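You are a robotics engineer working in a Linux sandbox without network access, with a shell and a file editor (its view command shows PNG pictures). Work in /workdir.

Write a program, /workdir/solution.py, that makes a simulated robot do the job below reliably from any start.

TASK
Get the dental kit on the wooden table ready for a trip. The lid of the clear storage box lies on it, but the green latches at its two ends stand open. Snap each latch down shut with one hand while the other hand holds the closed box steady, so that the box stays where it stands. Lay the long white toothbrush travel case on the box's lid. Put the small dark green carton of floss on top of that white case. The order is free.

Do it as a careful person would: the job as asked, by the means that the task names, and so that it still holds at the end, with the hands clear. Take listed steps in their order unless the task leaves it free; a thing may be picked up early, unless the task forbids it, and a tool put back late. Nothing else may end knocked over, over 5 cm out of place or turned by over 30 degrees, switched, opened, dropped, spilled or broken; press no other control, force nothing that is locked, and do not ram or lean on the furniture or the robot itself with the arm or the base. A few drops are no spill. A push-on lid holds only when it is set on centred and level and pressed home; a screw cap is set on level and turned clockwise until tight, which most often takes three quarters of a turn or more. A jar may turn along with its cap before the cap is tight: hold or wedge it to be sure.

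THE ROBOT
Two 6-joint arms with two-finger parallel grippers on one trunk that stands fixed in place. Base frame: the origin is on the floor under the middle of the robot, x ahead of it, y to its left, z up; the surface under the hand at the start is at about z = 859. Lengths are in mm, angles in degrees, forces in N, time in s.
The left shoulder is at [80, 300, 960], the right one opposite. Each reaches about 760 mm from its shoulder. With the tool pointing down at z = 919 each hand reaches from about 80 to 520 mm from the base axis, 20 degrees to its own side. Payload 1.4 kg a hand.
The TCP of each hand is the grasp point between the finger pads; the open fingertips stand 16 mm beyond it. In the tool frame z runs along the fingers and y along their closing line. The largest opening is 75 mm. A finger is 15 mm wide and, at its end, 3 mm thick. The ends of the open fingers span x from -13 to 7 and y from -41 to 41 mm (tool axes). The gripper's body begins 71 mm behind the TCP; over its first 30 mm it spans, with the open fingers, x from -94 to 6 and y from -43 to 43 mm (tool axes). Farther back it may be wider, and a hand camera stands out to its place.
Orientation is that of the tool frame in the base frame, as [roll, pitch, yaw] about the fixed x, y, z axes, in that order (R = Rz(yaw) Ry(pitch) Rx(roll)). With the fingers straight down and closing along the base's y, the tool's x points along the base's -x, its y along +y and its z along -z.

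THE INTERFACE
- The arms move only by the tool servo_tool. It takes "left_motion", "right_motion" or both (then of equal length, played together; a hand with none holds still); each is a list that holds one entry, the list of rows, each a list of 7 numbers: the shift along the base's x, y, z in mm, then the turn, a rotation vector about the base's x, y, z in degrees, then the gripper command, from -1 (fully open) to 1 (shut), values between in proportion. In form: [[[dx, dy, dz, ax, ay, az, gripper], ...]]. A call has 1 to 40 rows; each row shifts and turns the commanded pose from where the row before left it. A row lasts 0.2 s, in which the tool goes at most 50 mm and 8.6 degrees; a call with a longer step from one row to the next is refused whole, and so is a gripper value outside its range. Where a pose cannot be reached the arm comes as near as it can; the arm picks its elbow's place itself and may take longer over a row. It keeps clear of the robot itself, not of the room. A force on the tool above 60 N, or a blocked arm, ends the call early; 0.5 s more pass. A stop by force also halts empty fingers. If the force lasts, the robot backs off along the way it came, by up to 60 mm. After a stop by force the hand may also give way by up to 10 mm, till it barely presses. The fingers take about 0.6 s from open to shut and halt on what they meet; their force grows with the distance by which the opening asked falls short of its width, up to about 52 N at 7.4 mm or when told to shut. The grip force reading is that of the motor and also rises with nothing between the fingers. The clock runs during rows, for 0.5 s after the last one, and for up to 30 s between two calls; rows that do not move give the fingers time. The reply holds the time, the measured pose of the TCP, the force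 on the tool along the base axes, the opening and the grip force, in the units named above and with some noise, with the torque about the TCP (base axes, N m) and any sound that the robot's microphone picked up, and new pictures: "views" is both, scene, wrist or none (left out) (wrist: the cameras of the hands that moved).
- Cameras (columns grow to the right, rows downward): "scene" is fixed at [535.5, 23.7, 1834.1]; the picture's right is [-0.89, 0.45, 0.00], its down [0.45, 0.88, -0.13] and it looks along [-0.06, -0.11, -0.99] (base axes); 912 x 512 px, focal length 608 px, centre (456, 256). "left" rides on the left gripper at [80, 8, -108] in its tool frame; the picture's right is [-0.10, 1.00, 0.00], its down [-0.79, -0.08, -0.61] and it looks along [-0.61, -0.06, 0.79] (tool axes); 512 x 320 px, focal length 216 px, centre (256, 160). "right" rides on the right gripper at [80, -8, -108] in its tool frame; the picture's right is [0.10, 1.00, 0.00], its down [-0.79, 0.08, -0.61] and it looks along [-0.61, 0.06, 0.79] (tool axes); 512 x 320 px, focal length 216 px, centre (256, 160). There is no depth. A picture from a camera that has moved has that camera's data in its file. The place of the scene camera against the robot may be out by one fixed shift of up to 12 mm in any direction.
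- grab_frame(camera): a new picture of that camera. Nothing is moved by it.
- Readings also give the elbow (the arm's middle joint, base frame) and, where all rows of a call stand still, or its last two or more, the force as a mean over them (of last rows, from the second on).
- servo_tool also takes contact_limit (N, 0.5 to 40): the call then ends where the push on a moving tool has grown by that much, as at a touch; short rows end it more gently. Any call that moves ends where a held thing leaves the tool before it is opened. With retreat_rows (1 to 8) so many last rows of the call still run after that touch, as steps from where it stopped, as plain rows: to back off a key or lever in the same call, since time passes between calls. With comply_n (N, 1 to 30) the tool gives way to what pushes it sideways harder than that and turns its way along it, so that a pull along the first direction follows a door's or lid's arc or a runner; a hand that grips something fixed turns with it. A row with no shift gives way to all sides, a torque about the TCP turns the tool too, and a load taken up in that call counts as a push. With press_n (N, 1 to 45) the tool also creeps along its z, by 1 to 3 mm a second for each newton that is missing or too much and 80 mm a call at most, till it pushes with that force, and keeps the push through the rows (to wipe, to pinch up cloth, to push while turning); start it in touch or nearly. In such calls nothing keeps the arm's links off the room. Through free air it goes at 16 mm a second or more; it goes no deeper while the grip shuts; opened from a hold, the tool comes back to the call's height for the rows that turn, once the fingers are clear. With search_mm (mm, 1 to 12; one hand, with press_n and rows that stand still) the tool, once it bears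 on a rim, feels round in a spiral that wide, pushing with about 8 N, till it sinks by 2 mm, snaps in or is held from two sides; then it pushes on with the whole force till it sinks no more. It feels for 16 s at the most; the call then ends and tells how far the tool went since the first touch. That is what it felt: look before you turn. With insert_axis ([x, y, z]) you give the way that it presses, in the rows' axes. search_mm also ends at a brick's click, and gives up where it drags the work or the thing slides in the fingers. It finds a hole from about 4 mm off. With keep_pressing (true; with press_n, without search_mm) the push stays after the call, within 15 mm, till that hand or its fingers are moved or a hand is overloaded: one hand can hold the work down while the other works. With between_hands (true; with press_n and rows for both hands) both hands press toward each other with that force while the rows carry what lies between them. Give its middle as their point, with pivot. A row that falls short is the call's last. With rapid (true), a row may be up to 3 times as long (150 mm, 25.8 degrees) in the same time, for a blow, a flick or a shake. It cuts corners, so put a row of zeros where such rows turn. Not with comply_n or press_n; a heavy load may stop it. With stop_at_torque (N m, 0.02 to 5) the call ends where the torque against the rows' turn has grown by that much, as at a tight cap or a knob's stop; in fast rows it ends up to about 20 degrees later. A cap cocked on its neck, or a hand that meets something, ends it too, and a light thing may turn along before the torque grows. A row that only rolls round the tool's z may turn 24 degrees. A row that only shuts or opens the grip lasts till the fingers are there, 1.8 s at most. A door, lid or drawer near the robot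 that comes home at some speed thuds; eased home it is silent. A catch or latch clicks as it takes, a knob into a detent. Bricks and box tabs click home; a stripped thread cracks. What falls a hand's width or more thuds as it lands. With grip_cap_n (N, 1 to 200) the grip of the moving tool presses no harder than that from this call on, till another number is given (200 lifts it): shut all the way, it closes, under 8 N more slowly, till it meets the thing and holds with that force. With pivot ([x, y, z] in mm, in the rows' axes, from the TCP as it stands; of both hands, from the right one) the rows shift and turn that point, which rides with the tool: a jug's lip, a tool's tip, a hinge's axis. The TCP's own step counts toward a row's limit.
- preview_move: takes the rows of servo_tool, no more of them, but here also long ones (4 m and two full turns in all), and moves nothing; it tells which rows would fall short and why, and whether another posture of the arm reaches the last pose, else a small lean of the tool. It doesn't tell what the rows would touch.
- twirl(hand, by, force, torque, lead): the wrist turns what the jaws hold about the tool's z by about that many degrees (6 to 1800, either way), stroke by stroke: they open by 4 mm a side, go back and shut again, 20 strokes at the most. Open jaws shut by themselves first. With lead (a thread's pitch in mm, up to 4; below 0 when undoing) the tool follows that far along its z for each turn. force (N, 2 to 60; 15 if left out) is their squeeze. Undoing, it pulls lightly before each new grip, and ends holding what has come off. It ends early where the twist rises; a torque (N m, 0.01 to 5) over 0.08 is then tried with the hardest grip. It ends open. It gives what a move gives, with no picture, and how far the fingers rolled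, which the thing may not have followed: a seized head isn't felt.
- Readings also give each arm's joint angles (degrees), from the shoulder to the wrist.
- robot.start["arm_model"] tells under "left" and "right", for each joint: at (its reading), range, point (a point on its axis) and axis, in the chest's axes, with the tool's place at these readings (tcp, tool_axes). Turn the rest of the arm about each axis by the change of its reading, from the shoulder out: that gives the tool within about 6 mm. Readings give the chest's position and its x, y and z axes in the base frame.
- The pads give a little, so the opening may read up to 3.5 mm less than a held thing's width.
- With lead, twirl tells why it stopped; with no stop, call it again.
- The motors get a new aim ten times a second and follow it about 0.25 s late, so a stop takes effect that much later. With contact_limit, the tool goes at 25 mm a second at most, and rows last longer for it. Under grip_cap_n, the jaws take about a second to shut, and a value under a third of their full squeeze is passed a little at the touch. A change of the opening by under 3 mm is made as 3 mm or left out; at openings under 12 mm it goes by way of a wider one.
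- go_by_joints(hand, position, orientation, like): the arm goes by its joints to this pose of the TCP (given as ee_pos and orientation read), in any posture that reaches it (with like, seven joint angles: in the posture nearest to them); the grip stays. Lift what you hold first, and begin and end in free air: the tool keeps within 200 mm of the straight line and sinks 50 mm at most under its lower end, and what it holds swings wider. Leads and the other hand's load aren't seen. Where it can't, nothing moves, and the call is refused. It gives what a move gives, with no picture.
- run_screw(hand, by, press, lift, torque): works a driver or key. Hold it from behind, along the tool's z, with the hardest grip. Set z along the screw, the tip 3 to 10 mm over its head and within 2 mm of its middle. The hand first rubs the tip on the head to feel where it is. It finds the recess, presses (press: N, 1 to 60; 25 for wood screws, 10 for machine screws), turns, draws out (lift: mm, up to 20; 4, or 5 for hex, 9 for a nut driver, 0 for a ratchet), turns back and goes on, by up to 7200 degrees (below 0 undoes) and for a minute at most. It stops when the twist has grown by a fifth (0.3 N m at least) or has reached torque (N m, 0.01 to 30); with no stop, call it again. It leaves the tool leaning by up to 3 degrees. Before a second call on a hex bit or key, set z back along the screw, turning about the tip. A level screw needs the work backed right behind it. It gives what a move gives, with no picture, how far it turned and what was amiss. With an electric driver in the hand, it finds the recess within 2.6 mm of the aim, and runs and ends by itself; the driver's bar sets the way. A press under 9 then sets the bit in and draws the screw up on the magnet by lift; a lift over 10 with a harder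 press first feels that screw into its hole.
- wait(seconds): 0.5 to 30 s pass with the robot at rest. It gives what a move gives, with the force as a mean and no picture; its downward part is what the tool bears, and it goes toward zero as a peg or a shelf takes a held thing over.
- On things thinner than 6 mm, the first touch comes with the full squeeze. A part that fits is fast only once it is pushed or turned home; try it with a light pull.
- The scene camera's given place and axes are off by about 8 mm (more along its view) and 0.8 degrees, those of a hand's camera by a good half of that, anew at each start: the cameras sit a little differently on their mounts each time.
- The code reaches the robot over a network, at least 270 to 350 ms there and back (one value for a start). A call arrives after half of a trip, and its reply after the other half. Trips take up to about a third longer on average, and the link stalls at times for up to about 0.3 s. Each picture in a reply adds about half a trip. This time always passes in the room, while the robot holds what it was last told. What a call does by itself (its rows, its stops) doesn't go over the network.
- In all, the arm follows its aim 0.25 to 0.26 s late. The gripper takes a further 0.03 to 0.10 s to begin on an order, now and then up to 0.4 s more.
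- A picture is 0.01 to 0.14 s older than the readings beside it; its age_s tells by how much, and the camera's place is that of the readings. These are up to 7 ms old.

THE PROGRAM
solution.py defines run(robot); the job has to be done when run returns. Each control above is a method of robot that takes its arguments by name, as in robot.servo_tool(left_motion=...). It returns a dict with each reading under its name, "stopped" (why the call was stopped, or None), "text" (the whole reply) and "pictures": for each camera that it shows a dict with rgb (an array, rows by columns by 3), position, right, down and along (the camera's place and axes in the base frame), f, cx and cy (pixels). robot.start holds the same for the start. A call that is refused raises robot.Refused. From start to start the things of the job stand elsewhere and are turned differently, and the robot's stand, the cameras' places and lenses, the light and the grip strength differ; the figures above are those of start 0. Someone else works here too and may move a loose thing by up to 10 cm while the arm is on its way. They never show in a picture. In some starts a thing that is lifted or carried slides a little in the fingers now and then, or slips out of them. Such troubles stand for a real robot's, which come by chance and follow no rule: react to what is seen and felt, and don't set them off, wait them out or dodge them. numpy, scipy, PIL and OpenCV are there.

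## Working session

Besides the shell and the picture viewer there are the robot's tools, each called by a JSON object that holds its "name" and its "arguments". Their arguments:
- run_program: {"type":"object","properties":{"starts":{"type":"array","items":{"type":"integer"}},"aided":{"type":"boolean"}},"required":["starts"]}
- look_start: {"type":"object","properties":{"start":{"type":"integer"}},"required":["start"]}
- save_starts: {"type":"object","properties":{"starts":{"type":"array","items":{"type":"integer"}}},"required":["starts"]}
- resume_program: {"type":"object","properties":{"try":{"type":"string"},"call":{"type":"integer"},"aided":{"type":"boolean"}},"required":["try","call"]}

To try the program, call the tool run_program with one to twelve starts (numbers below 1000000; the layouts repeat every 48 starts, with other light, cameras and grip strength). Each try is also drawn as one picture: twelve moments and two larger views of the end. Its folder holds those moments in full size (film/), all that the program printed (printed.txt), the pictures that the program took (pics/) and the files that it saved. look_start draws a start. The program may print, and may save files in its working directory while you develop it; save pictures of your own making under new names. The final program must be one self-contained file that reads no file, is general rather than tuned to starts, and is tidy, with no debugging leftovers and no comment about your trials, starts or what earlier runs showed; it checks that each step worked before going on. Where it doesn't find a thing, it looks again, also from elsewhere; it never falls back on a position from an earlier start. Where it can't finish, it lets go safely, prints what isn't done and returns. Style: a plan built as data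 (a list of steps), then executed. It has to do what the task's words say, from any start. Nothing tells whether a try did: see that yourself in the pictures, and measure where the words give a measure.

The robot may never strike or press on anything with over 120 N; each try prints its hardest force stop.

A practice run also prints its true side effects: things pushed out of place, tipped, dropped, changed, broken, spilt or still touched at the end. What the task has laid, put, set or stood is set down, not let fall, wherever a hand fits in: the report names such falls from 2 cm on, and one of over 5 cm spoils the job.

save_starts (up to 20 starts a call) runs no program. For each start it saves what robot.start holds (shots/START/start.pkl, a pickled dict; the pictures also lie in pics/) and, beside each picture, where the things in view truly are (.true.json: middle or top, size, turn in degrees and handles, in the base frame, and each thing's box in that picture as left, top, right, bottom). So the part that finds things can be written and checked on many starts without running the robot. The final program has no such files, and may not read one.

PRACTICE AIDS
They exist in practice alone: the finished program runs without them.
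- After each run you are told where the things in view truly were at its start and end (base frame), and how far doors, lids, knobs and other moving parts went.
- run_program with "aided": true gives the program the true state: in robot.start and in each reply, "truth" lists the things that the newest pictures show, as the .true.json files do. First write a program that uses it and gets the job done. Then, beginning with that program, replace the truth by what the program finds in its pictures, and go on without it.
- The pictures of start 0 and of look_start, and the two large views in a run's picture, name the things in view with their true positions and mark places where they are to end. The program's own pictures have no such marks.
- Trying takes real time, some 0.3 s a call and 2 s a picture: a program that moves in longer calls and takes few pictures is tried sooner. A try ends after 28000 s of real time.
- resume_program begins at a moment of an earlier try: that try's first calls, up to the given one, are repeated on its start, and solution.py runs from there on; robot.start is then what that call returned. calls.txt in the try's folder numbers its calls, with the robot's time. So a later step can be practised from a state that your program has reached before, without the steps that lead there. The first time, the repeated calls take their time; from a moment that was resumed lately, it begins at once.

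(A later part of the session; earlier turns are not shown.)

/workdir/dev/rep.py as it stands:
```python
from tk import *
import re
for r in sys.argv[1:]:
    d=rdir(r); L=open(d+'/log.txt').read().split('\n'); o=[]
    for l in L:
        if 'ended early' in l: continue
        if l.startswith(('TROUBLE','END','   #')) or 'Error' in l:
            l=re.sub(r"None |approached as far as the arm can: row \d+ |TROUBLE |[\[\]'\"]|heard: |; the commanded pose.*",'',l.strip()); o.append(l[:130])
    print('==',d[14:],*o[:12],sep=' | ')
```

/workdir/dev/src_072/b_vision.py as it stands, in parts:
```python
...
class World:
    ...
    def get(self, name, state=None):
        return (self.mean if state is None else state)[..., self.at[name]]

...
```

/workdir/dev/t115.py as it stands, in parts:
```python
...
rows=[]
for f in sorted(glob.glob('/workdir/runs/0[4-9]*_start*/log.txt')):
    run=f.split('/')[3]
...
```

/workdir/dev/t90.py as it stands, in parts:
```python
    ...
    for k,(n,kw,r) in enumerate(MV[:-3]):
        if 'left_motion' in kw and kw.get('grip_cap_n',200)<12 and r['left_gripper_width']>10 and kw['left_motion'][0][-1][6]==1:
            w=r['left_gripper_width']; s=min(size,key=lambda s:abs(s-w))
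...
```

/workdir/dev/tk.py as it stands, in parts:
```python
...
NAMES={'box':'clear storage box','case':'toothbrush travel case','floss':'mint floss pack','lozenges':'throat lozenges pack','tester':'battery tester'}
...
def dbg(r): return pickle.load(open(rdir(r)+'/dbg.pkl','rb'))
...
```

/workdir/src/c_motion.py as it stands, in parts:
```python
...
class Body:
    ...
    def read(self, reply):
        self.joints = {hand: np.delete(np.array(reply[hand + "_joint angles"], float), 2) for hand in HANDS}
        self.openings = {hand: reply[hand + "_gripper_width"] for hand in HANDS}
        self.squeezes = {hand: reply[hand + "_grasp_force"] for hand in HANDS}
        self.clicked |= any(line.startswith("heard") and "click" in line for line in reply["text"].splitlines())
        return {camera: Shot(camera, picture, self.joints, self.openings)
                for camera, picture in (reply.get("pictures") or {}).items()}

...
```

{"name": "run_program", "arguments": {"starts": [252,253,254,255,256,257,258,259,260,261,262,263], "aided": true}}

```text
start 252: the program ran to its end; ended at 339 s after 137 calls; force stops 0; side effects: none; picture: runs/080_start252/film.png
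truly, at the start (base frame, mm): clear storage box middle [424.0, 75.0, 902.0], turned 179.0 degrees; clear box front latch middle [430.0, 216.0, 949.0], turned to 90.0 degrees (shut 0.0, open 90.0); clear box back latch middle [427.0, -67.0, 949.0], turned to 90.0 degrees (shut 0.0, open 90.0); toothbrush travel case middle [426.0, -181.0, 884.0], turned -152.0 degrees; clear box lid middle [424.0, 75.0, 943.0], turned 179.0 degrees; mint floss pack middle [390.0, 266.0, 877.0], turned -85.0 degrees; whitening strips box middle [410.0, 145.0, 886.0], turned 179.0 degrees; throat lozenges pack middle [496.0, 284.0, 887.0], turned 179.0 degrees; toothbrush middle [454.0, 62.0, 910.0], turned 179.0 degrees; floss picks box middle [423.0, 35.0, 886.0], turned 179.0 degrees; guest towel middle [602.0, -456.0, 868.0], its own corners [[346.0, -297.0, 868.0], [338.0, -588.0, 870.0], [840.0, -607.0, 868.0], [848.0, -315.0, 869.0]], 100% lying open; cotton scarf middle [610.0, 593.0, 868.0], its own corners [[358.0, 850.0, 868.0], [361.0, 353.0, 869.0], [860.0, 342.0, 868.0], [858.0, 838.0, 868.0]], 100% lying open
truly, at the end (base frame, mm): clear storage box middle [423.0, 74.0, 902.0], turned 180.0 degrees; clear box front latch middle [429.0, 207.0, 930.0], turned to -0.0 degrees (shut 0.0, open 90.0); clear box back latch middle [427.0, -59.0, 930.0], turned to -0.0 degrees (shut 0.0, open 90.0); toothbrush travel case middle [424.0, 68.0, 965.0], turned -164.0 degrees; clear box lid middle [423.0, 74.0, 943.0], turned 180.0 degrees; mint floss pack middle [424.0, 68.0, 991.0], turned -67.0 degrees; throat lozenges pack middle [496.0, 284.0, 887.0], turned 179.0 degrees; whitening strips box middle [408.0, 144.0, 886.0], turned 180.0 degrees; guest towel middle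 [602.0, -456.0, 868.0], its own corners [[346.0, -297.0, 868.0], [338.0, -588.0, 870.0], [840.0, -607.0, 868.0], [848.0, -315.0, 869.0]], 100% lying open; toothbrush middle [453.0, 62.0, 910.0], turned 180.0 degrees; floss picks box middle [422.0, 34.0, 886.0], turned 180.0 degrees; cotton scarf middle [610.0, 593.0, 868.0], its own corners [[358.0, 850.0, 868.0], [361.0, 353.0, 869.0], [860.0, 342.0, 868.0], [858.0, 838.0, 868.0]], 100% lying open
truly, parts that move: clear box front latch turns from 0 (shut) to 90 (open) degrees: 90 at the start, -0 to 90 on the way, -0 at the end; clear box back latch turns from 0 (shut) to 90 (open) degrees: 90 at the start, -0 to 90 on the way, -0 at the end; battery tester button slides from 0 (shut) to 2 (open) mm: -0 at the start, -0 to -0 on the way, -0 at the end

start 253: the program ran to its end; ended at 315 s after 119 calls; force stops 0; side effects: none; picture: runs/080_start253/film.png
truly, at the start (base frame, mm): clear storage box middle [501.0, -56.0, 902.0], turned 100.0 degrees; clear box front latch middle [642.0, -37.0, 949.0], turned to 90.0 degrees (shut 0.0, open 90.0); clear box back latch middle [362.0, -85.0, 949.0], turned to 90.0 degrees (shut 0.0, open 90.0); toothbrush travel case middle [535.0, -270.0, 883.0], turned -103.0 degrees; clear box lid middle [501.0, -56.0, 942.0], turned 100.0 degrees; mint floss pack middle [535.0, 159.0, 876.0], turned 104.0 degrees; throat lozenges pack middle [564.0, 209.0, 887.0], turned 174.0 degrees; toothbrush middle [494.0, -88.0, 909.0], turned 100.0 degrees; floss picks box middle [462.0, -63.0, 886.0], turned 100.0 degrees; guest towel middle [565.0, -534.0, 867.0], its own corners [[327.0, -350.0, 867.0], [289.0, -639.0, 870.0], [786.0, -708.0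, 867.0], [825.0, -419.0, 868.0]], 100% lying open; cotton scarf middle [681.0, 509.0, 867.0], its own corners [[456.0, 789.0, 867.0], [408.0, 295.0, 869.0], [904.0, 233.0, 867.0], [952.0, 727.0, 868.0]], 100% lying open; whitening strips box middle [568.0, -30.0, 886.0], turned 100.0 degrees; rechargeable battery middle [756.0, 55.0, 877.0], turned -100.0 degrees; battery tester middle [747.0, -253.0, 878.0], turned -104.0 degrees; rechargeable battery middle [753.0, 24.0, 877.0], turned -96.0 degrees
truly, at the end (base frame, mm): clear storage box middle [501.0, -56.0, 902.0], turned 100.0 degrees; clear box front latch middle [633.0, -38.0, 930.0], turned to -0.0 degrees (shut 0.0, open 90.0); clear box back latch middle [370.0, -83.0, 930.0], turned to -0.0 degrees (shut 0.0, open 90.0); toothbrush travel case middle [493.0, -59.0, 965.0], turned -78.0 degrees; clear box lid middle [501.0, -56.0, 942.0], turned 100.0 degrees; mint floss pack middle [489.0, -59.0, 991.0], turned 28.0 degrees; guest towel middle [565.0, -534.0, 867.0], its own corners [[327.0, -350.0, 867.0], [289.0, -639.0, 870.0], [786.0, -708.0, 867.0], [825.0, -419.0, 868.0]], 100% lying open; throat lozenges pack middle [564.0, 209.0, 887.0], turned 174.0 degrees; toothbrush middle [494.0, -87.0, 909.0], turned 100.0 degrees; floss picks box middle [461.0, -63.0, 886.0], turned 100.0 degrees
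truly, parts that move: clear box front latch turns from 0 (shut) to 90 (open) degrees: 90 at the start, -0 to 90 on the way, -0 at the end; clear box back latch turns from 0 (shut) to 90 (open) degrees: 90 at the start, -0 to 90 on the way, -0 at the end; battery tester button slides from 0 (shut) to 2 (open) mm: -0 at the start, -0 to -0 on the way, -0 at the end

start 254: the program ran to its end; ended at 369 s after 134 calls; force stops 0; side effects: none; picture: runs/080_start254/film.png
truly, at the start (base frame, mm): clear storage box middle [572.0, 31.0, 903.0], turned 145.0 degrees; clear box front latch middle [657.0, 144.0, 950.0], turned to 90.0 degrees (shut 0.0, open 90.0); clear box back latch middle [495.0, -89.0, 950.0], turned to 90.0 degrees (shut 0.0, open 90.0); toothbrush travel case middle [477.0, -171.0, 885.0], turned -90.0 degrees; clear box lid middle [572.0, 31.0, 944.0], turned 145.0 degrees; mint floss pack middle [409.0, 204.0, 878.0], turned -178.0 degrees; guest towel middle [585.0, -421.0, 869.0], its own corners [[345.0, -239.0, 869.0], [310.0, -528.0, 871.0], [807.0, -593.0, 869.0], [843.0, -303.0, 870.0]], 100% lying open; throat lozenges pack middle [609.0, 276.0, 889.0], turned 174.0 degrees; whitening strips box middle [599.0, 97.0, 887.0], turned 145.0 degrees; floss picks box middle [549.0, -2.0, 887.0], turned 145.0 degrees; toothbrush middle [590.0, 4.0, 911.0], turned 145.0 degrees
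truly, at the end (base frame, mm): clear storage box middle [571.0, 33.0, 903.0], turned 145.0 degrees; clear box front latch middle [651.0, 139.0, 931.0], turned to -0.0 degrees (shut 0.0, open 90.0); clear box back latch middle [499.0, -79.0, 931.0], turned to -0.0 degrees (shut 0.0, open 90.0); toothbrush travel case middle [565.0, 32.0, 966.0], turned -42.0 degrees; clear box lid middle [571.0, 33.0, 944.0], turned 145.0 degrees; mint floss pack middle [563.0, 35.0, 993.0], turned -169.0 degrees; guest towel middle [585.0, -421.0, 869.0], its own corners [[345.0, -239.0, 869.0], [310.0, -528.0, 871.0], [807.0, -593.0, 869.0], [843.0, -303.0, 870.0]], 100% lying open; throat lozenges pack middle [609.0, 276.0, 889.0], turned 174.0 degrees
truly, parts that move: clear box front latch turns from 0 (shut) to 90 (open) degrees: 90 at the start, 0 to 90 on the way, -0 at the end; clear box back latch turns from 0 (shut) to 90 (open) degrees: 90 at the start, -0 to 90 on the way, -0 at the end; battery tester button slides from 0 (shut) to 2 (open) mm: -0 at the start, -0 to -0 on the way, -0 at the end

start 255: the program ran to its end; ended at 314 s after 118 calls; force stops 0; side effects: none; picture: runs/080_start255/film.png
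truly, at the start (base frame, mm): clear storage box middle [556.0, 134.0, 889.0], turned 117.0 degrees; clear box front latch middle [685.0, 194.0, 936.0], turned to 90.0 degrees (shut 0.0, open 90.0); clear box back latch middle [433.0, 65.0, 936.0], turned to 90.0 degrees (shut 0.0, open 90.0); toothbrush travel case middle [567.0, -122.0, 870.0], turned 105.0 degrees; clear box lid middle [556.0, 134.0, 930.0], turned 117.0 degrees; mint floss pack middle [459.0, 300.0, 863.0], turned 134.0 degrees; throat lozenges pack middle [521.0, 321.0, 873.0], turned -176.0 degrees; floss picks box middle [521.0, 116.0, 873.0], turned 117.0 degrees; whitening strips box middle [612.0, 180.0, 873.0], turned 117.0 degrees; toothbrush middle [559.0, 102.0, 897.0], turned 117.0 degrees; guest towel middle [675.0, -409.0, 855.0], its own corners [[408.0, -270.0, 855.0], [422.0, -561.0, 857.0], [924.0, -540.0, 855.0], [909.0, -249.0, 856.0]], 100% lying open; rechargeable battery middle [757.0, 205.0, 865.0], turned -90.0 degrees; rechargeable battery middle [759.0, 174.0, 865.0], turned -86.0 degrees; cotton scarf middle [601.0, 638.0, 854.0], its own corners [[330.0, 874.0, 855.0], [371.0, 379.0, 856.0], [870.0, 407.0, 855.0], [829.0, 902.0, 855.0]], 100% lying open; rechargeable battery middle [761.0, 143.0, 865.0], turned -82.0 degrees; battery dish middle [762.0, 127.0, 863.0], turned -86.0 degrees
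truly, at the end (base frame, mm): clear storage box middle [555.0, 134.0, 889.0], turned 117.0 degrees; clear box front latch middle [675.0, 191.0, 917.0], turned to -0.0 degrees (shut 0.0, open 90.0); clear box back latch middle [439.0, 69.0, 917.0], turned to -0.0 degrees (shut 0.0, open 90.0); toothbrush travel case middle [546.0, 122.0, 951.0], turned 126.0 degrees; clear box lid middle [555.0, 134.0, 930.0], turned 117.0 degrees; mint floss pack middle [548.0, 131.0, 977.0], turned -160.0 degrees; throat lozenges pack middle [521.0, 321.0, 873.0], turned -176.0 degrees; floss picks box middle [519.0, 116.0, 873.0], turned 117.0 degrees; toothbrush middle [558.0, 102.0, 897.0], turned 117.0 degrees; whitening strips box middle [610.0, 180.0, 873.0], turned 117.0 degrees; guest towel middle [675.0, -409.0, 855.0], its own corners [[408.0, -270.0, 855.0], [422.0, -561.0, 857.0], [924.0, -540.0, 855.0], [909.0, -249.0, 856.0]], 100% lying open
truly, parts that move: clear box front latch turns from 0 (shut) to 90 (open) degrees: 90 at the start, -0 to 90 on the way, -0 at the end; clear box back latch turns from 0 (shut) to 90 (open) degrees: 90 at the start, -0 to 90 on the way, -0 at the end; battery tester button slides from 0 (shut) to 2 (open) mm: -0 at the start, -0 to -0 on the way, -0 at the end

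start 256: the program ran to its end; ended at 298 s after 117 calls; force stops 0; side effects: none; picture: runs/080_start256/film.png
truly, at the start (base frame, mm): clear storage box middle [561.0, 7.0, 891.0], turned 156.0 degrees; clear box front latch middle [622.0, 135.0, 938.0], turned to 90.0 degrees (shut 0.0, open 90.0); clear box back latch middle [508.0, -124.0, 938.0], turned to 90.0 degrees (shut 0.0, open 90.0); toothbrush travel case middle [457.0, -206.0, 873.0], turned 98.0 degrees; clear box lid middle [561.0, 7.0, 932.0], turned 156.0 degrees; mint floss pack middle [571.0, 303.0, 866.0], turned -117.0 degrees; throat lozenges pack middle [598.0, 215.0, 878.0], turned 178.0 degrees; guest towel middle [623.0, -453.0, 857.0], its own corners [[371.0, -288.0, 857.0], [356.0, -579.0, 860.0], [857.0, -609.0, 857.0], [873.0, -317.0, 858.0]], 100% lying open; whitening strips box middle [575.0, 77.0, 875.0], turned 156.0 degrees; floss picks box middle [544.0, -29.0, 875.0], turned 156.0 degrees; toothbrush middle [583.0, -16.0, 899.0], turned 156.0 degrees; battery tester button middle [765.0, -170.0, 876.0], slid to -0.0 (shut 0.0, open 2.0); cotton scarf middle [655.0, 596.0, 857.0], its own corners [[409.0, 858.0, 857.0], [400.0, 361.0, 859.0], [899.0, 339.0, 857.0], [908.0, 835.0, 857.0]], 100% lying open; rechargeable battery middle [766.0, 150.0, 867.0], turned -96.0 degrees; battery tester middle [782.0, -158.0, 867.0], turned -100.0 degrees; rechargeable battery middle [765.0, 119.0, 867.0], turned -92.0 degrees
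truly, at the end (base frame, mm): clear storage box middle [560.0, 7.0, 891.0], turned 156.0 degrees; clear box front latch middle [618.0, 127.0, 920.0], turned to -0.0 degrees (shut 0.0, open 90.0); clear box back latch middle [511.0, -117.0, 920.0], turned to -0.0 degrees (shut 0.0, open 90.0); toothbrush travel case middle [555.0, 6.0, 954.0], turned 148.0 degrees; clear box lid middle [560.0, 7.0, 932.0], turned 156.0 degrees; mint floss pack middle [554.0, 4.0, 980.0], turned -120.0 degrees; guest towel middle [623.0, -453.0, 857.0], its own corners [[371.0, -288.0, 857.0], [356.0, -579.0, 860.0], [857.0, -609.0, 857.0], [873.0, -317.0, 858.0]], 100% lying open; throat lozenges pack middle [598.0, 215.0, 878.0], turned 178.0 degrees
truly, parts that move: clear box front latch turns from 0 (shut) to 90 (open) degrees: 90 at the start, -0 to 90 on the way, -0 at the end; clear box back latch turns from 0 (shut) to 90 (open) degrees: 90 at the start, 0 to 90 on the way, -0 at the end; battery tester button slides from 0 (shut) to 2 (open) mm: -0 at the start, -0 to -0 on the way, -0 at the end

start 257: the program ran to its end; ended at 402 s after 159 calls; force stops 0; side effects: none; picture: runs/080_start257/film.png
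truly, at the start (base frame, mm): clear storage box middle [477.0, 16.0, 897.0], turned 173.0 degrees; clear box front latch middle [498.0, 156.0, 944.0], turned to 90.0 degrees (shut 0.0, open 90.0); clear box back latch middle [465.0, -126.0, 944.0], turned to 90.0 degrees (shut 0.0, open 90.0); toothbrush travel case middle [393.0, -229.0, 878.0], turned -58.0 degrees; clear box lid middle [477.0, 16.0, 938.0], turned 173.0 degrees; mint floss pack middle [442.0, 282.0, 872.0], turned 2.0 degrees; throat lozenges pack middle [556.0, 237.0, 882.0], turned 174.0 degrees; guest towel middle [557.0, -505.0, 863.0], its own corners [[318.0, -323.0, 863.0], [282.0, -612.0, 866.0], [779.0, -678.0, 863.0], [815.0, -388.0, 864.0]], 100% lying open; whitening strips box middle [470.0, 87.0, 881.0], turned 173.0 degrees; battery tester button middle [719.0, -234.0, 882.0], slid to -0.0 (shut 0.0, open 2.0); battery tester middle [737.0, -223.0, 873.0], turned -104.0 degrees; floss picks box middle [472.0, -24.0, 881.0], turned 173.0 degrees; toothbrush middle [505.0, 0.0, 905.0], turned 173.0 degrees; rechargeable battery middle [727.0, -69.0, 873.0], turned -92.0 degrees; rechargeable battery middle [730.0, -38.0, 873.0], turned -96.0 degrees; cotton scarf middle [664.0, 538.0, 863.0], its own corners [[438.0, 817.0, 863.0], [393.0, 323.0, 865.0], [889.0, 264.0, 863.0], [934.0, 759.0, 863.0]], 100% lying open
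truly, at the end (base frame, mm): clear storage box middle [475.0, 15.0, 897.0], turned 173.0 degrees; clear box front latch middle [496.0, 147.0, 925.0], turned to -0.0 degrees (shut 0.0, open 90.0); clear box back latch middle [465.0, -118.0, 925.0], turned to -0.0 degrees (shut 0.0, open 90.0); toothbrush travel case middle [466.0, 13.0, 960.0], turned -10.0 degrees; clear box lid middle [475.0, 15.0, 938.0], turned 173.0 degrees; mint floss pack middle [467.0, 21.0, 986.0], turned -6.0 degrees; guest towel middle [557.0, -505.0, 863.0], its own corners [[318.0, -323.0, 863.0], [282.0, -612.0, 866.0], [779.0, -678.0, 863.0], [815.0, -388.0, 864.0]], 100% lying open; throat lozenges pack middle [556.0, 237.0, 882.0], turned 174.0 degrees; whitening strips box middle [469.0, 86.0, 881.0], turned 173.0 degrees; floss picks box middle [471.0, -25.0, 881.0], turned 173.0 degrees
truly, parts that move: clear box front latch turns from 0 (shut) to 90 (open) degrees: 90 at the start, -0 to 90 on the way, -0 at the end; clear box back latch turns from 0 (shut) to 90 (open) degrees: 90 at the start, -0 to 90 on the way, -0 at the end; battery tester button slides from 0 (shut) to 2 (open) mm: -0 at the start, -0 to -0 on the way, -0 at the end

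start 258: the program ran to its end; ended at 278 s after 113 calls; force stops 0; side effects: none; picture: runs/080_start258/film.png
truly, at the start (base frame, mm): clear storage box middle [475.0, -15.0, 888.0], turned -177.0 degrees; clear box front latch middle [473.0, 127.0, 935.0], turned to 90.0 degrees (shut 0.0, open 90.0); clear box back latch middle [488.0, -156.0, 935.0], turned to 90.0 degrees (shut 0.0, open 90.0); toothbrush travel case middle [551.0, -224.0, 870.0], turned 73.0 degrees; clear box lid middle [475.0, -15.0, 929.0], turned -177.0 degrees; mint floss pack middle [444.0, 225.0, 863.0], turned -57.0 degrees; throat lozenges pack middle [591.0, 174.0, 875.0], turned 175.0 degrees; whitening strips box middle [457.0, 55.0, 872.0], turned -177.0 degrees; floss picks box middle [477.0, -54.0, 872.0], turned -177.0 degrees; toothbrush middle [506.0, -25.0, 896.0], turned -177.0 degrees; guest towel middle [579.0, -527.0, 854.0], its own corners [[336.0, -349.0, 854.0], [307.0, -639.0, 857.0], [805.0, -694.0, 854.0], [835.0, -404.0, 855.0]], 100% lying open; battery tester button middle [735.0, -251.0, 873.0], slid to -0.0 (shut 0.0, open 2.0); cotton scarf middle [664.0, 519.0, 854.0], its own corners [[432.0, 793.0, 854.0], [398.0, 298.0, 856.0], [895.0, 250.0, 854.0], [929.0, 745.0, 854.0]], 100% lying open; battery tester middle [753.0, -241.0, 864.0], turned -103.0 degrees; rechargeable battery middle [740.0, -87.0, 864.0], turned -91.0 degrees; rechargeable battery middle [743.0, -56.0, 864.0], turned -95.0 degrees
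truly, at the end (base frame, mm): clear storage box middle [475.0, -15.0, 888.0], turned -177.0 degrees; clear box front latch middle [473.0, 118.0, 917.0], turned to -0.0 degrees (shut 0.0, open 90.0); clear box back latch middle [486.0, -148.0, 917.0], turned to -0.0 degrees (shut 0.0, open 90.0); toothbrush travel case middle [472.0, -20.0, 951.0], turned 170.0 degrees; clear box lid middle [475.0, -15.0, 929.0], turned -177.0 degrees; mint floss pack middle [474.0, -20.0, 977.0], turned -78.0 degrees; guest towel middle [579.0, -527.0, 854.0], its own corners [[336.0, -349.0, 854.0], [307.0, -639.0, 857.0], [805.0, -694.0, 854.0], [835.0, -404.0, 855.0]], 100% lying open; whitening strips box middle [456.0, 54.0, 872.0], turned -177.0 degrees; floss picks box middle [477.0, -55.0, 872.0], turned -177.0 degrees; throat lozenges pack middle [591.0, 174.0, 875.0], turned 175.0 degrees
truly, parts that move: clear box front latch turns from 0 (shut) to 90 (open) degrees: 90 at the start, -0 to 90 on the way, -0 at the end; clear box back latch turns from 0 (shut) to 90 (open) degrees: 90 at the start, -0 to 90 on the way, -0 at the end; battery tester button slides from 0 (shut) to 2 (open) mm: -0 at the start, -0 to -0 on the way, -0 at the end

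start 259: the program ran to its end; ended at 353 s after 139 calls; force stops 0; side effects: green pack tipped; picture: runs/080_start259/film.png
truly, at the start (base frame, mm): clear storage box middle [574.0, 49.0, 896.0], turned -174.0 degrees; clear box front latch middle [564.0, 190.0, 943.0], turned to 90.0 degrees (shut 0.0, open 90.0); clear box back latch middle [594.0, -92.0, 943.0], turned to 90.0 degrees (shut 0.0, open 90.0); toothbrush travel case middle [640.0, -201.0, 877.0], turned -78.0 degrees; clear box lid middle [574.0, 49.0, 937.0], turned -174.0 degrees; mint floss pack middle [486.0, 248.0, 871.0], turned 122.0 degrees; whitening strips box middle [552.0, 117.0, 880.0], turned -174.0 degrees; throat lozenges pack middle [704.0, 252.0, 883.0], turned 178.0 degrees; guest towel middle [649.0, -486.0, 861.0], its own corners [[396.0, -322.0, 862.0], [382.0, -613.0, 864.0], [884.0, -640.0, 862.0], [897.0, -349.0, 862.0]], 100% lying open; toothbrush middle [605.0, 40.0, 903.0], turned -174.0 degrees; floss picks box middle [578.0, 9.0, 880.0], turned -174.0 degrees; cotton scarf middle [676.0, 563.0, 861.0], its own corners [[428.0, 824.0, 862.0], [422.0, 327.0, 863.0], [921.0, 307.0, 862.0], [927.0, 804.0, 862.0]], 100% lying open; battery tester button middle [789.0, -202.0, 881.0], slid to -0.0 (shut 0.0, open 2.0); battery tester middle [806.0, -190.0, 872.0], turned -100.0 degrees; rechargeable battery middle [789.0, 118.0, 872.0], turned -96.0 degrees; rechargeable battery middle [788.0, 87.0, 872.0], turned -92.0 degrees
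truly, at the end (base frame, mm): clear storage box middle [573.0, 48.0, 896.0], turned -174.0 degrees; clear box front latch middle [564.0, 181.0, 924.0], turned to -0.0 degrees (shut 0.0, open 90.0); clear box back latch middle [593.0, -83.0, 924.0], turned to -0.0 degrees (shut 0.0, open 90.0); toothbrush travel case middle [569.0, 73.0, 958.0], turned -23.0 degrees; clear box lid middle [573.0, 48.0, 937.0], turned -174.0 degrees; mint floss pack middle [570.0, 77.0, 989.0], turned 32.0 degrees; guest towel middle [649.0, -486.0, 861.0], its own corners [[396.0, -322.0, 862.0], [382.0, -613.0, 864.0], [884.0, -640.0, 862.0], [897.0, -349.0, 862.0]], 100% lying open; whitening strips box middle [551.0, 116.0, 880.0], turned -174.0 degrees
truly, parts that move: clear box front latch turns from 0 (shut) to 90 (open) degrees: 90 at the start, -0 to 90 on the way, -0 at the end; clear box back latch turns from 0 (shut) to 90 (open) degrees: 90 at the start, -0 to 90 on the way, -0 at the end; battery tester button slides from 0 (shut) to 2 (open) mm: -0 at the start, -0 to -0 on the way, -0 at the end

start 260: the program ran to its end; ended at 312 s after 115 calls; force stops 0; side effects: none; picture: runs/080_start260/film.png
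truly, at the start (base frame, mm): clear storage box middle [529.0, 40.0, 892.0], turned 98.0 degrees; clear box front latch middle [670.0, 55.0, 939.0], turned to 90.0 degrees (shut 0.0, open 90.0); clear box back latch middle [390.0, 14.0, 939.0], turned to 90.0 degrees (shut 0.0, open 90.0); toothbrush travel case middle [457.0, -215.0, 873.0], turned 159.0 degrees; clear box lid middle [529.0, 40.0, 933.0], turned 98.0 degrees; mint floss pack middle [497.0, 174.0, 866.0], turned 29.0 degrees; throat lozenges pack middle [624.0, 243.0, 878.0], turned -180.0 degrees; floss picks box middle [490.0, 34.0, 876.0], turned 98.0 degrees; whitening strips box middle [596.0, 64.0, 876.0], turned 98.0 degrees; toothbrush middle [522.0, 8.0, 900.0], turned 98.0 degrees; cotton scarf middle [608.0, 553.0, 857.0], its own corners [[353.0, 807.0, 858.0], [361.0, 310.0, 859.0], [860.0, 304.0, 858.0], [853.0, 801.0, 858.0]], 100% lying open; guest towel middle [611.0, -496.0, 858.0], its own corners [[354.0, -340.0, 858.0], [348.0, -631.0, 860.0], [850.0, -644.0, 858.0], [856.0, -352.0, 859.0]], 100% lying open; rechargeable battery middle [734.0, 111.0, 868.0], turned -94.0 degrees; rechargeable battery middle [734.0, 80.0, 868.0], turned -90.0 degrees; rechargeable battery middle [734.0, 49.0, 868.0], turned -86.0 degrees; battery dish middle [734.0, 33.0, 866.0], turned -90.0 degrees
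truly, at the end (base frame, mm): clear storage box middle [529.0, 39.0, 892.0], turned 98.0 degrees; clear box front latch middle [661.0, 54.0, 920.0], turned to -0.0 degrees (shut 0.0, open 90.0); clear box back latch middle [398.0, 15.0, 920.0], turned to -0.0 degrees (shut 0.0, open 90.0); toothbrush travel case middle [527.0, 32.0, 954.0], turned 101.0 degrees; clear box lid middle [529.0, 39.0, 933.0], turned 98.0 degrees; mint floss pack middle [524.0, 31.0, 980.0], turned 28.0 degrees; guest towel middle [611.0, -496.0, 858.0], its own corners [[354.0, -340.0, 858.0], [348.0, -631.0, 860.0], [850.0, -644.0, 858.0], [856.0, -352.0, 859.0]], 100% lying open; cotton scarf middle [608.0, 553.0, 857.0], its own corners [[353.0, 807.0, 858.0], [361.0, 310.0, 859.0], [860.0, 304.0, 858.0], [853.0, 801.0, 858.0]], 100% lying open; throat lozenges pack middle [624.0, 243.0, 878.0], turned -180.0 degrees
truly, parts that move: clear box front latch turns from 0 (shut) to 90 (open) degrees: 90 at the start, -0 to 90 on the way, -0 at the end; clear box back latch turns from 0 (shut) to 90 (open) degrees: 90 at the start, -0 to 90 on the way, -0 at the end; battery tester button slides from 0 (shut) to 2 (open) mm: -0 at the start, -0 to -0 on the way, -0 at the end

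start 261: the program ran to its end; ended at 334 s after 120 calls; force stops 0; side effects: none; picture: runs/080_start261/film.png
truly, at the start (base frame, mm): clear storage box middle [526.0, 34.0, 903.0], turned -116.0 degrees; clear box front latch middle [401.0, 101.0, 950.0], turned to 90.0 degrees (shut 0.0, open 90.0); clear box back latch middle [656.0, -23.0, 950.0], turned to 90.0 degrees (shut 0.0, open 90.0); toothbrush travel case middle [591.0, -206.0, 885.0], turned -45.0 degrees; clear box lid middle [526.0, 34.0, 944.0], turned -116.0 degrees; mint floss pack middle [471.0, 235.0, 878.0], turned 176.0 degrees; whitening strips box middle [457.0, 52.0, 887.0], turned -116.0 degrees; toothbrush middle [550.0, 56.0, 911.0], turned -116.0 degrees; guest towel middle [628.0, -482.0, 869.0], its own corners [[373.0, -321.0, 869.0], [363.0, -613.0, 872.0], [865.0, -634.0, 869.0], [875.0, -342.0, 870.0]], 100% lying open; floss picks box middle [562.0, 17.0, 887.0], turned -116.0 degrees; throat lozenges pack middle [698.0, 256.0, 889.0], turned 179.0 degrees; cotton scarf middle [641.0, 567.0, 869.0], its own corners [[391.0, 825.0, 869.0], [391.0, 328.0, 871.0], [890.0, 315.0, 869.0], [890.0, 811.0, 869.0]], 100% lying open
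truly, at the end (base frame, mm): clear storage box middle [526.0, 33.0, 903.0], turned -116.0 degrees; clear box front latch middle [408.0, 96.0, 931.0], turned to -0.0 degrees (shut 0.0, open 90.0); clear box back latch middle [648.0, -21.0, 931.0], turned to -0.0 degrees (shut 0.0, open 90.0); toothbrush travel case middle [530.0, 37.0, 966.0], turned -100.0 degrees; clear box lid middle [526.0, 33.0, 944.0], turned -116.0 degrees; mint floss pack middle [526.0, 38.0, 993.0], turned 165.0 degrees; guest towel middle [628.0, -482.0, 869.0], its own corners [[373.0, -321.0, 869.0], [363.0, -613.0, 872.0], [865.0, -634.0, 869.0], [875.0, -342.0, 870.0]], 100% lying open; whitening strips box middle [456.0, 50.0, 887.0], turned -116.0 degrees; cotton scarf middle [641.0, 567.0, 869.0], its own corners [[391.0, 825.0, 869.0], [391.0, 328.0, 871.0], [890.0, 315.0, 869.0], [890.0, 811.0, 869.0]], 100% lying open
truly, parts that move: clear box front latch turns from 0 (shut) to 90 (open) degrees: 90 at the start, -0 to 90 on the way, -0 at the end; clear box back latch turns from 0 (shut) to 90 (open) degrees: 90 at the start, -0 to 90 on the way, -0 at the end; battery tester button slides from 0 (shut) to 2 (open) mm: -0 at the start, -0 to -0 on the way, -0 at the end

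start 262: the program ran to its end; ended at 310 s after 120 calls; force stops 0; side effects: none; picture: runs/080_start262/film.png
truly, at the start (base frame, mm): clear storage box middle [477.0, 28.0, 893.0], turned 138.0 degrees; clear box front latch middle [575.0, 131.0, 940.0], turned to 90.0 degrees (shut 0.0, open 90.0); clear box back latch middle [387.0, -81.0, 940.0], turned to 90.0 degrees (shut 0.0, open 90.0); toothbrush travel case middle [563.0, -169.0, 875.0], turned -78.0 degrees; clear box lid middle [477.0, 28.0, 934.0], turned 138.0 degrees; mint floss pack middle [437.0, 220.0, 868.0], turned 65.0 degrees; throat lozenges pack middle [617.0, 236.0, 878.0], turned -178.0 degrees; whitening strips box middle [513.0, 91.0, 877.0], turned 138.0 degrees; floss picks box middle [451.0, -2.0, 877.0], turned 138.0 degrees; toothbrush middle [492.0, -1.0, 901.0], turned 138.0 degrees; guest towel middle [642.0, -502.0, 859.0], its own corners [[379.0, -356.0, 859.0], [385.0, -647.0, 862.0], [887.0, -641.0, 859.0], [881.0, -350.0, 860.0]], 100% lying open; cotton scarf middle [599.0, 546.0, 859.0], its own corners [[335.0, 790.0, 859.0], [362.0, 294.0, 861.0], [861.0, 307.0, 859.0], [835.0, 803.0, 859.0]], 100% lying open; battery tester button middle [764.0, -210.0, 878.0], slid to -0.0 (shut 0.0, open 2.0); rechargeable battery middle [742.0, 109.0, 869.0], turned -92.0 degrees; battery tester middle [780.0, -197.0, 869.0], turned -96.0 degrees; rechargeable battery middle [744.0, 78.0, 869.0], turned -88.0 degrees
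truly, at the end (base frame, mm): clear storage box middle [476.0, 30.0, 893.0], turned 139.0 degrees; clear box front latch middle [568.0, 126.0, 921.0], turned to -0.0 degrees (shut 0.0, open 90.0); clear box back latch middle [392.0, -73.0, 921.0], turned to -0.0 degrees (shut 0.0, open 90.0); toothbrush travel case middle [458.0, 14.0, 956.0], turned -57.0 degrees; clear box lid middle [476.0, 30.0, 934.0], turned 139.0 degrees; mint floss pack middle [459.0, 15.0, 982.0], turned 12.0 degrees; cotton scarf middle [599.0, 546.0, 859.0], its own corners [[335.0, 790.0, 859.0], [362.0, 294.0, 861.0], [861.0, 307.0, 859.0], [835.0, 803.0, 859.0]], 100% lying open; throat lozenges pack middle [617.0, 236.0, 878.0], turned -178.0 degrees; whitening strips box middle [512.0, 92.0, 877.0], turned 139.0 degrees; guest towel middle [642.0, -502.0, 859.0], its own corners [[379.0, -356.0, 859.0], [385.0, -647.0, 862.0], [887.0, -641.0, 859.0], [881.0, -350.0, 860.0]], 100% lying open
truly, parts that move: clear box front latch turns from 0 (shut) to 90 (open) degrees: 90 at the start, -0 to 90 on the way, -0 at the end; clear box back latch turns from 0 (shut) to 90 (open) degrees: 90 at the start, -0 to 90 on the way, -0 at the end; battery tester button slides from 0 (shut) to 2 (open) mm: -0 at the start, -0 to -0 on the way, -0 at the end

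start 263: the program ran to its end; ended at 342 s after 138 calls; force stops 0; side effects: none; picture: runs/080_start263/film.png
truly, at the start (base frame, mm): clear storage box middle [510.0, 91.0, 900.0], turned 172.0 degrees; clear box front latch middle [534.0, 230.0, 947.0], turned to 90.0 degrees (shut 0.0, open 90.0); clear box back latch middle [495.0, -50.0, 947.0], turned to 90.0 degrees (shut 0.0, open 90.0); toothbrush travel case middle [512.0, -199.0, 881.0], turned 73.0 degrees; clear box lid middle [510.0, 91.0, 941.0], turned 172.0 degrees; mint floss pack middle [555.0, 319.0, 874.0], turned -39.0 degrees; whitening strips box middle [505.0, 162.0, 884.0], turned 172.0 degrees; throat lozenges pack middle [628.0, 310.0, 887.0], turned -180.0 degrees; guest towel middle [589.0, -429.0, 866.0], its own corners [[331.0, -274.0, 866.0], [327.0, -565.0, 868.0], [829.0, -576.0, 866.0], [833.0, -284.0, 867.0]], 100% lying open; toothbrush middle [538.0, 75.0, 908.0], turned 172.0 degrees; floss picks box middle [504.0, 51.0, 884.0], turned 172.0 degrees; rechargeable battery middle [709.0, 179.0, 876.0], turned -94.0 degrees; rechargeable battery middle [709.0, 148.0, 876.0], turned -90.0 degrees; battery tester button middle [720.0, -141.0, 885.0], slid to -0.0 (shut 0.0, open 2.0); rechargeable battery middle [710.0, 117.0, 876.0], turned -86.0 degrees; cotton scarf middle [581.0, 621.0, 865.0], its own corners [[325.0, 873.0, 866.0], [335.0, 376.0, 867.0], [834.0, 373.0, 866.0], [824.0, 869.0, 866.0]], 100% lying open
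truly, at the end (base frame, mm): clear storage box middle [511.0, 91.0, 900.0], turned 172.0 degrees; clear box front latch middle [534.0, 223.0, 928.0], turned to -0.0 degrees (shut 0.0, open 90.0); clear box back latch middle [497.0, -41.0, 928.0], turned to -0.0 degrees (shut 0.0, open 90.0); toothbrush travel case middle [510.0, 89.0, 963.0], turned 157.0 degrees; clear box lid middle [511.0, 91.0, 941.0], turned 172.0 degrees; mint floss pack middle [510.0, 90.0, 989.0], turned -73.0 degrees; guest towel middle [589.0, -429.0, 866.0], its own corners [[331.0, -274.0, 866.0], [327.0, -565.0, 868.0], [829.0, -576.0, 866.0], [833.0, -284.0, 867.0]], 100% lying open; whitening strips box middle [505.0, 163.0, 884.0], turned 172.0 degrees; throat lozenges pack middle [628.0, 310.0, 887.0], turned -180.0 degrees; cotton scarf middle [581.0, 621.0, 865.0], its own corners [[325.0, 873.0, 866.0], [335.0, 376.0, 867.0], [834.0, 373.0, 866.0], [824.0, 869.0, 866.0]], 100% lying open
truly, parts that move: clear box front latch turns from 0 (shut) to 90 (open) degrees: 90 at the start, -0 to 90 on the way, -0 at the end; clear box back latch turns from 0 (shut) to 90 (open) degrees: 90 at the start, -0 to 90 on the way, -0 at the end; battery tester button slides from 0 (shut) to 2 (open) mm: -0 at the start, -0 to -0 on the way, -0 at the end
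```

```bash
cd /workdir/dev && python3 rep.py $(for i in $(seq 252 263); do echo 080:$i; done) | cut -c1-300; cat ../runs/080*/printed.txt; grep -h latches ../runs/080*/log.txt | awk '{for(i=2;i<=3;i++) if($i>20&&$i<75) print}'
```

```text
== | 080_start252 | #30 click | #53 click | #101 stopped in row 4 (left hand): the held thing left the tool | END #137 cpu 69
== | 080_start253 | #35 click | #58 click | END #119 cpu 51
== | 080_start254 | #31 click | #58 click | the floss is not seen where it was #97 | END #134 cpu 70
== | 080_start255 | #33 click | #56 click | END #118 cpu 55
== | 080_start256 | #32 click | #54 click | #109 stopped in row 7 (left hand): the held thing left the tool | END #117 cpu 52
== | 080_start257 | #32 click | #57 click | #117 stopped in row 5 (left hand): the held thing left the tool | the floss is not seen where it was #129 | END #159 cpu 88
== | 080_start258 | #31 click | #54 click | END #113 cpu 52
== | 080_start259 | #31 click | #53 click | the floss is not squarely between the fingers #104 | END #139 cpu 70
== | 080_start260 | #32 click | #56 click | END #115 cpu 53
== | 080_start261 | #32 click | #56 click | END #120 cpu 60
== | 080_start262 | #31 click | #55 click | END #120 cpu 58
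== | 080_start263 | #31 click | #54 click | #102 stopped in row 4 (left hand): the held thing left the tool | END #138 cpu 68
   latches 38 -2
```

```bash
cd /workdir && sed -n "/^put ('floss/,\$p" runs/080_start259/log.txt | sed -E 's/ +/ /g' | cut -c1-170 | head -62; grep -l "latches 38" runs/080*/log.txt; cat dev/tk.py | head -30
```

```text
put ('floss', 'case') #87 cpu 35
 plan ('left', 'floss', 'case', 0) 38 [-45.3 0. 0. -3.2 0. 0.2 0. ]
 plan ('left', 'floss', 'case', 1) 32 [ 35.5 0. 0. 1.4 0. 5.4 140.6]
 plan ('left', 'floss', 'case', 2) 95 [26.2 8.6 10.6 1.5 0. -0.3 41.6]
 plan ('left', 'floss', 'case', 3) 28 [-44.1 0. 0. -0.1 0. -1.3 44.8]
 fingers 48.0 48.0 0.1
 27 observe #91 left [['floss']] [-1.5 1.5 -1.1] bo 97/89/1 lo 91/72/1 ca!34/49/0 ca!34/49/0 ca!34/49/0 ca!34/49/0 ca!34/49/0 fl 96/78/0 fl 96/78/0 fl 68/69/1 fl!52/56/2 
 go left #92 err [ 0.4 -0.7 -1.2] F [-0.2 1.1 1.4]
 28 observe #93 left [['floss']] [0.4 0.1 0. ] bo 97/93/1 lo 95/74/2 ca 100/47/0 fl 98/67/0 fl 98/66/0 fl!43/56/0 fl!48/43/1 
 go left #95 err [-0.7 0.4 -1.3] F [ 2.6 0.1 -1.3]
 29 observe #96 left [['floss']] [ 0.3 -0.5 0.2] bo 89/95/1 lo 100/70/1 fl 77/69/1 fl 77/69/0 fl!41/55/0 fl!41/39/0 
 fingers 37.2 37.0 0.1
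 fingers 29.3 28.8 0.1
 fingers 35.8 35.9 0.1
 fingers 28.2 28.4 3.3
 width 28.4 3.3 #100
 go left #101 err [-0.7 0.8 -2.1] F [-3.2 -1.6 -0.1]
 go left #102 err [-0.6 0.7 -1.3] F [ 0.3 0.5 -2.3]
 width 28.4 2.6 #102
 30 observe #103 scene [['case']] bo 88/83/0 lo 91/80/0 fl 94/79/1 te 100/79/0 ca 84/95/0 ca 82/95/0 
 width 27.9 0.0 #104
TROUBLE the floss is not squarely between the fingers #104
make_safe () #104 cpu 51
release ('left', 'floss', 'table') #105 cpu 51
 fingers 49.9 49.9 0.1
 go left #107 err [-0.3 -0.7 -3.5] F [ 9.7 -3. 5.7]
put ('floss', 'case') #108 cpu 51
search ('floss', 'case') #108 cpu 51
 31 observe #109 scene [{'box', 'tester', 'floss', 'case', 'lozenges'}] bo 89/83/0 bo 82/83/0 lo 91/80/0 lo 91/80/0 fl!33/0/0 ca!21/85/0 ca 91/95/2 te 100/79/0 te 100/79/
 32 find #109 scene ['floss'] fl 100/66/1 True
 plan ('left', 'floss', 'case', 0) 181 [-47.4 -17.9 -16.9 0.7 0. -1.1 -0.1]
 plan ('left', 'floss', 'case', 1) 24 [ 35.5 0. 0. 0.6 0. 0.6 144. ]
 plan ('left', 'floss', 'case', 3) 25 [-44.6 0. 0. -0.2 0. -1.7 46.2]
 33 observe #112 left [['floss']] [ 0.9 -0.2 4.3] bo 91/97/2 lo 100/91/1 fl 100/90/0 fl 100/90/0 fl 71/71/0 fl 79/93/0 
 go left #115 err [ 0.2 -1. 0. ] F [ 6.2 1.1 -0.5]
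 34 observe #116 left [['floss']] [-0.3 0.1 -0.7] bo 89/97/0 lo 84/85/1 fl 100/95/1 fl 100/95/0 fl 80/74/1 fl 82/93/2 
 go left #117 err [-0.5 0.3 -1.3] F [-2.8 -0.5 2.1]
 35 observe #118 left [['floss']] [ 0.4 -0.7 -0.7] bo 91/96/2 lo 86/78/1 fl 100/97/0 fl 100/97/0 fl 65/80/0 fl 80/95/3 
 fingers 28.7 28.8 0.1
 fingers 21.1 20.9 0.1
 fingers 27.9 27.9 0.0
 fingers 20.2 19.8 0.1
 fingers 26.8 26.8 0.0
 fingers 19.1 19.8 4.0
 width 19.8 4.0 #124
 go left #125 err [-0.8 0.7 -3.6] F [ 5.3 1.5 -1.2]
 go left #126 err [-1.3 -0.1 -1.3] F [-6.4 -2.9 0. ]
 width 19.8 4.0 #126
 36 observe #127 scene [['case']] bo 96/84/0 lo 93/80/0 te 100/79/0 ca 95/96/0 ca 95/96/0 
 width 19.8 4.1 #128
 37 observe #129 left [['floss']] [ 0.9 1. -4.3] bo 93/51/1 lo 82/45/0 ca 75/84/0 fl 100/94/0 fl 100/94/0 
 go left #131 err [-0.7 -0.2 1.3] F [-0.1 -0.2 0.1]
 38 observe #132 left [['floss']] [ 0. -0.6 -0. ] bo 93/54/1 ca 72/82/0 fl 100/95/0 fl 100/94/0 
 width 19.8 4.4 #132
 go left #133 err [ 0.1 -0.4 1.8] F [ 4.4 -4.4 3.3]
 width 19.8 4.3 #133
release ('left', 'floss', 'case') #133 cpu 68
 fingers 41.8 41.8 0.1
 go left #135 err [ 0.1 -0.1 -0.6] F [-4.6 4.6 -2.4]
search ('floss', 'case') #135 cpu 68
 39 observe #137 scene [{'box', 'tester', 'floss', 'case', 'lozenges'}] bo 96/85/0 bo 95/84/0 lo 91/81/0 lo 91/80/0 fl 100/78/0 fl 100/78/0 ca 87/92/0 ca 83/92/0 te 100/7
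withdraw () #137 cpu 68
runs/080_start260/log.txt
import sys,pickle,json,time,glob,os
for _f in sorted(glob.glob('/workdir/src/[a-d]_*.py')): exec(compile(open(_f).read(),_f,'exec'))
np.set_printoptions(suppress=True,precision=1,linewidth=200)
NAMES={'box':'clear storage box','case':'toothbrush travel case','floss':'mint floss pack','lozenges':'throat lozenges pack','tester':'battery tester'}
def shots_of(rep,last=None):
    r=rep if 'left_ee_pos' in rep else last
    j={h:np.delete(np.array(r[h+'_joint angles'],float),2) for h in HANDS}; o={h:r[h+'_gripper_width'] for h in HANDS}
    return {c:Shot(c,p,j,o) for c,p in rep.get('pictures',{}).items()}
def truth(rep):
    t=rep['truth']
    if isinstance(t,dict): t=t.get('things',t)
    return {x['name']:x for x in t}
def start_truth(i):
    T={}
    for c in('left','right','scene'): T.update({x['name']:x for x in json.load(open(f'/workdir/shots/{i}/pics/000_{c}.true.json'))['things']})
    return T
def err(w,n,T,joints=None):
    t=T.get(NAMES[n])
    if t is None or n not in w.things: return None
    o,A,s=w.block(n,None,joints); c=o+A[:,2]*s[2]/2
    y=heading(A[:,0])-t['yaw']-(90 if t['size'][0]>t['size'][1] else 0)
    return np.r_[c-t['centre'],(y+90)%180-90]
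def draw(w,shot,rgb,k=1):
    im=rgb.copy(); cl=w.clear_of_robot(shot); im[...,2]=np.where(cl>0,im[...,2],np.minimum(im[...,2].astype(int)+50,255))
    im=cv2.resize(im,None,fx=k,fy=k,interpolation=cv2.INTER_CUBIC if k>1 else cv2.INTER_AREA)
    for p in [n for n in w.things if n!='box']+(list(LATCH_END) if 'box' in w.things else [])+(['finger A','finger B'] if shot.camera in HANDS else []):
        px,d=w.project(w.points(p,shot),shot)
        if d.min()<10: continue
        q=(np.clip((px+.5)*k-.5,-3000,3000)*16).astype(np.int32); f=p.startswith('fi')
        cv2.polylines(im,[q if f else cv2.convexHull(q)],not f,(255,0,255),1,cv2.LINE_AA,4)
```

```bash
cd /workdir/dev && cat > t116.py <<'E'
from tk import *
n=0
for f in sorted(glob.glob('/workdir/runs/0[4-9]*_start*/log.txt')):
    r=f.split('/')[3].replace('_start',':'); L=open(f).read()
    if "put ('floss'" not in L: continue
    n+=1
    part=L[L.index("put ('floss'"):]
    if not('squarely' in part or 'TROUBLE a move ended early (stopped' in part or 'between the fingers' in part): continue
    try: D,MV,S=dbg(r)
    except Exception as e: print(r,'?'); continue
    o=[];last=None
    for d in D:
        t=d['truth'].get(NAMES['floss'])
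        if not t: continue
        v=tuple(np.round(t['centre']).astype(int))
        if last is None: z0=v[2]
        if v!=last and v[2]<z0+12: o.append('#%d %d,%d,%+d'%(d['shot'][1]['call'],v[0],v[1],v[2]-z0))
        last=v
    print(r,*o,'end %+d'%(last[2]-z0) if last else '', 'thud' if 'thud' in part else '')
print(n)
D,MV,S=dbg('080:259')
for k in(29,31): print(D[k]['truth'][NAMES['floss']])
print([l for l in MV[103][2]['text'].split('\n') if 'joint' not in l][:14], len(MV[103][1]['left_motion'][0]))
E
python3 t116.py
```

```text
040:123 #0 415,193,+0 #87 450,150,+0 #105 441,166,+0 end +115 
055:105 #0 579,294,+0 end +40 
056:105 #0 579,294,+0 end +115 
056:126 #0 507,263,+0 #101 507,261,+0 end +115 
059:146 #0 486,274,+0 end +115 
063:158 #0 409,204,+0 #118 410,207,+0 #124 431,109,+0 end +115 
063:160 #0 571,303,+0 #101 572,302,+0 #117 574,304,+0 #134 576,307,+0 #152 578,309,+0 #193 580,312,+0 #208 582,311,+0 #229 581,309,+0 #252 580,310,+0 end +0 
069:167 #0 555,319,+0 end +115 
069:171 #0 415,193,+0 #105 421,191,+0 end +115 
080:252 #0 390,266,+0 #107 395,269,+0 end +114 
080:257 #0 442,282,+0 #123 433,232,+0 #129 503,165,+0 end +114 
080:259 #0 486,248,+0 #109 538,213,+4 end +118 
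080:263 #0 555,319,+0 #108 538,320,+0 end +115 
111
{'name': 'mint floss pack', 'centre': [486.0, 248.0, 871.0], 'size': [44.0, 28.0, 20.0], 'yaw': 122.0, 'tilt': 0, 'foot_top_z': [861.0, 881.0]}
{'name': 'mint floss pack', 'centre': [538.0, 213.0, 875.0], 'size': [44.0, 28.0, 20.0], 'yaw': -77.0, 'tilt': 90, 'foot_top_z': [861.0, 889.0]}
['t: 264.8', 'left_ee_pos: [558.3, 46.8, 1036.2]', 'left_orientation: [178.5, 46.1, 112.6]', 'left_force: [-5.2, 1.8, -3.0]', 'left_torque: [-0.05, -0.05, -0.07]', 'left_gripper_width: 27.9', 'left_grasp_force: 0.0', 'left_elbow: [267.9, 222.1, 1130.0]', 'right_ee_pos: [260.7, -401.4, 1029.1]', 'right_orientation: [-180.0, 17.4, 153.1]', 'right_force: [2.4, -1.1, 2.5]', 'right_torque: [0.03, -0.03, 0.07]', 'right_gripper_width: 71.3', 'right_grasp_force: 0.0'] 14
```

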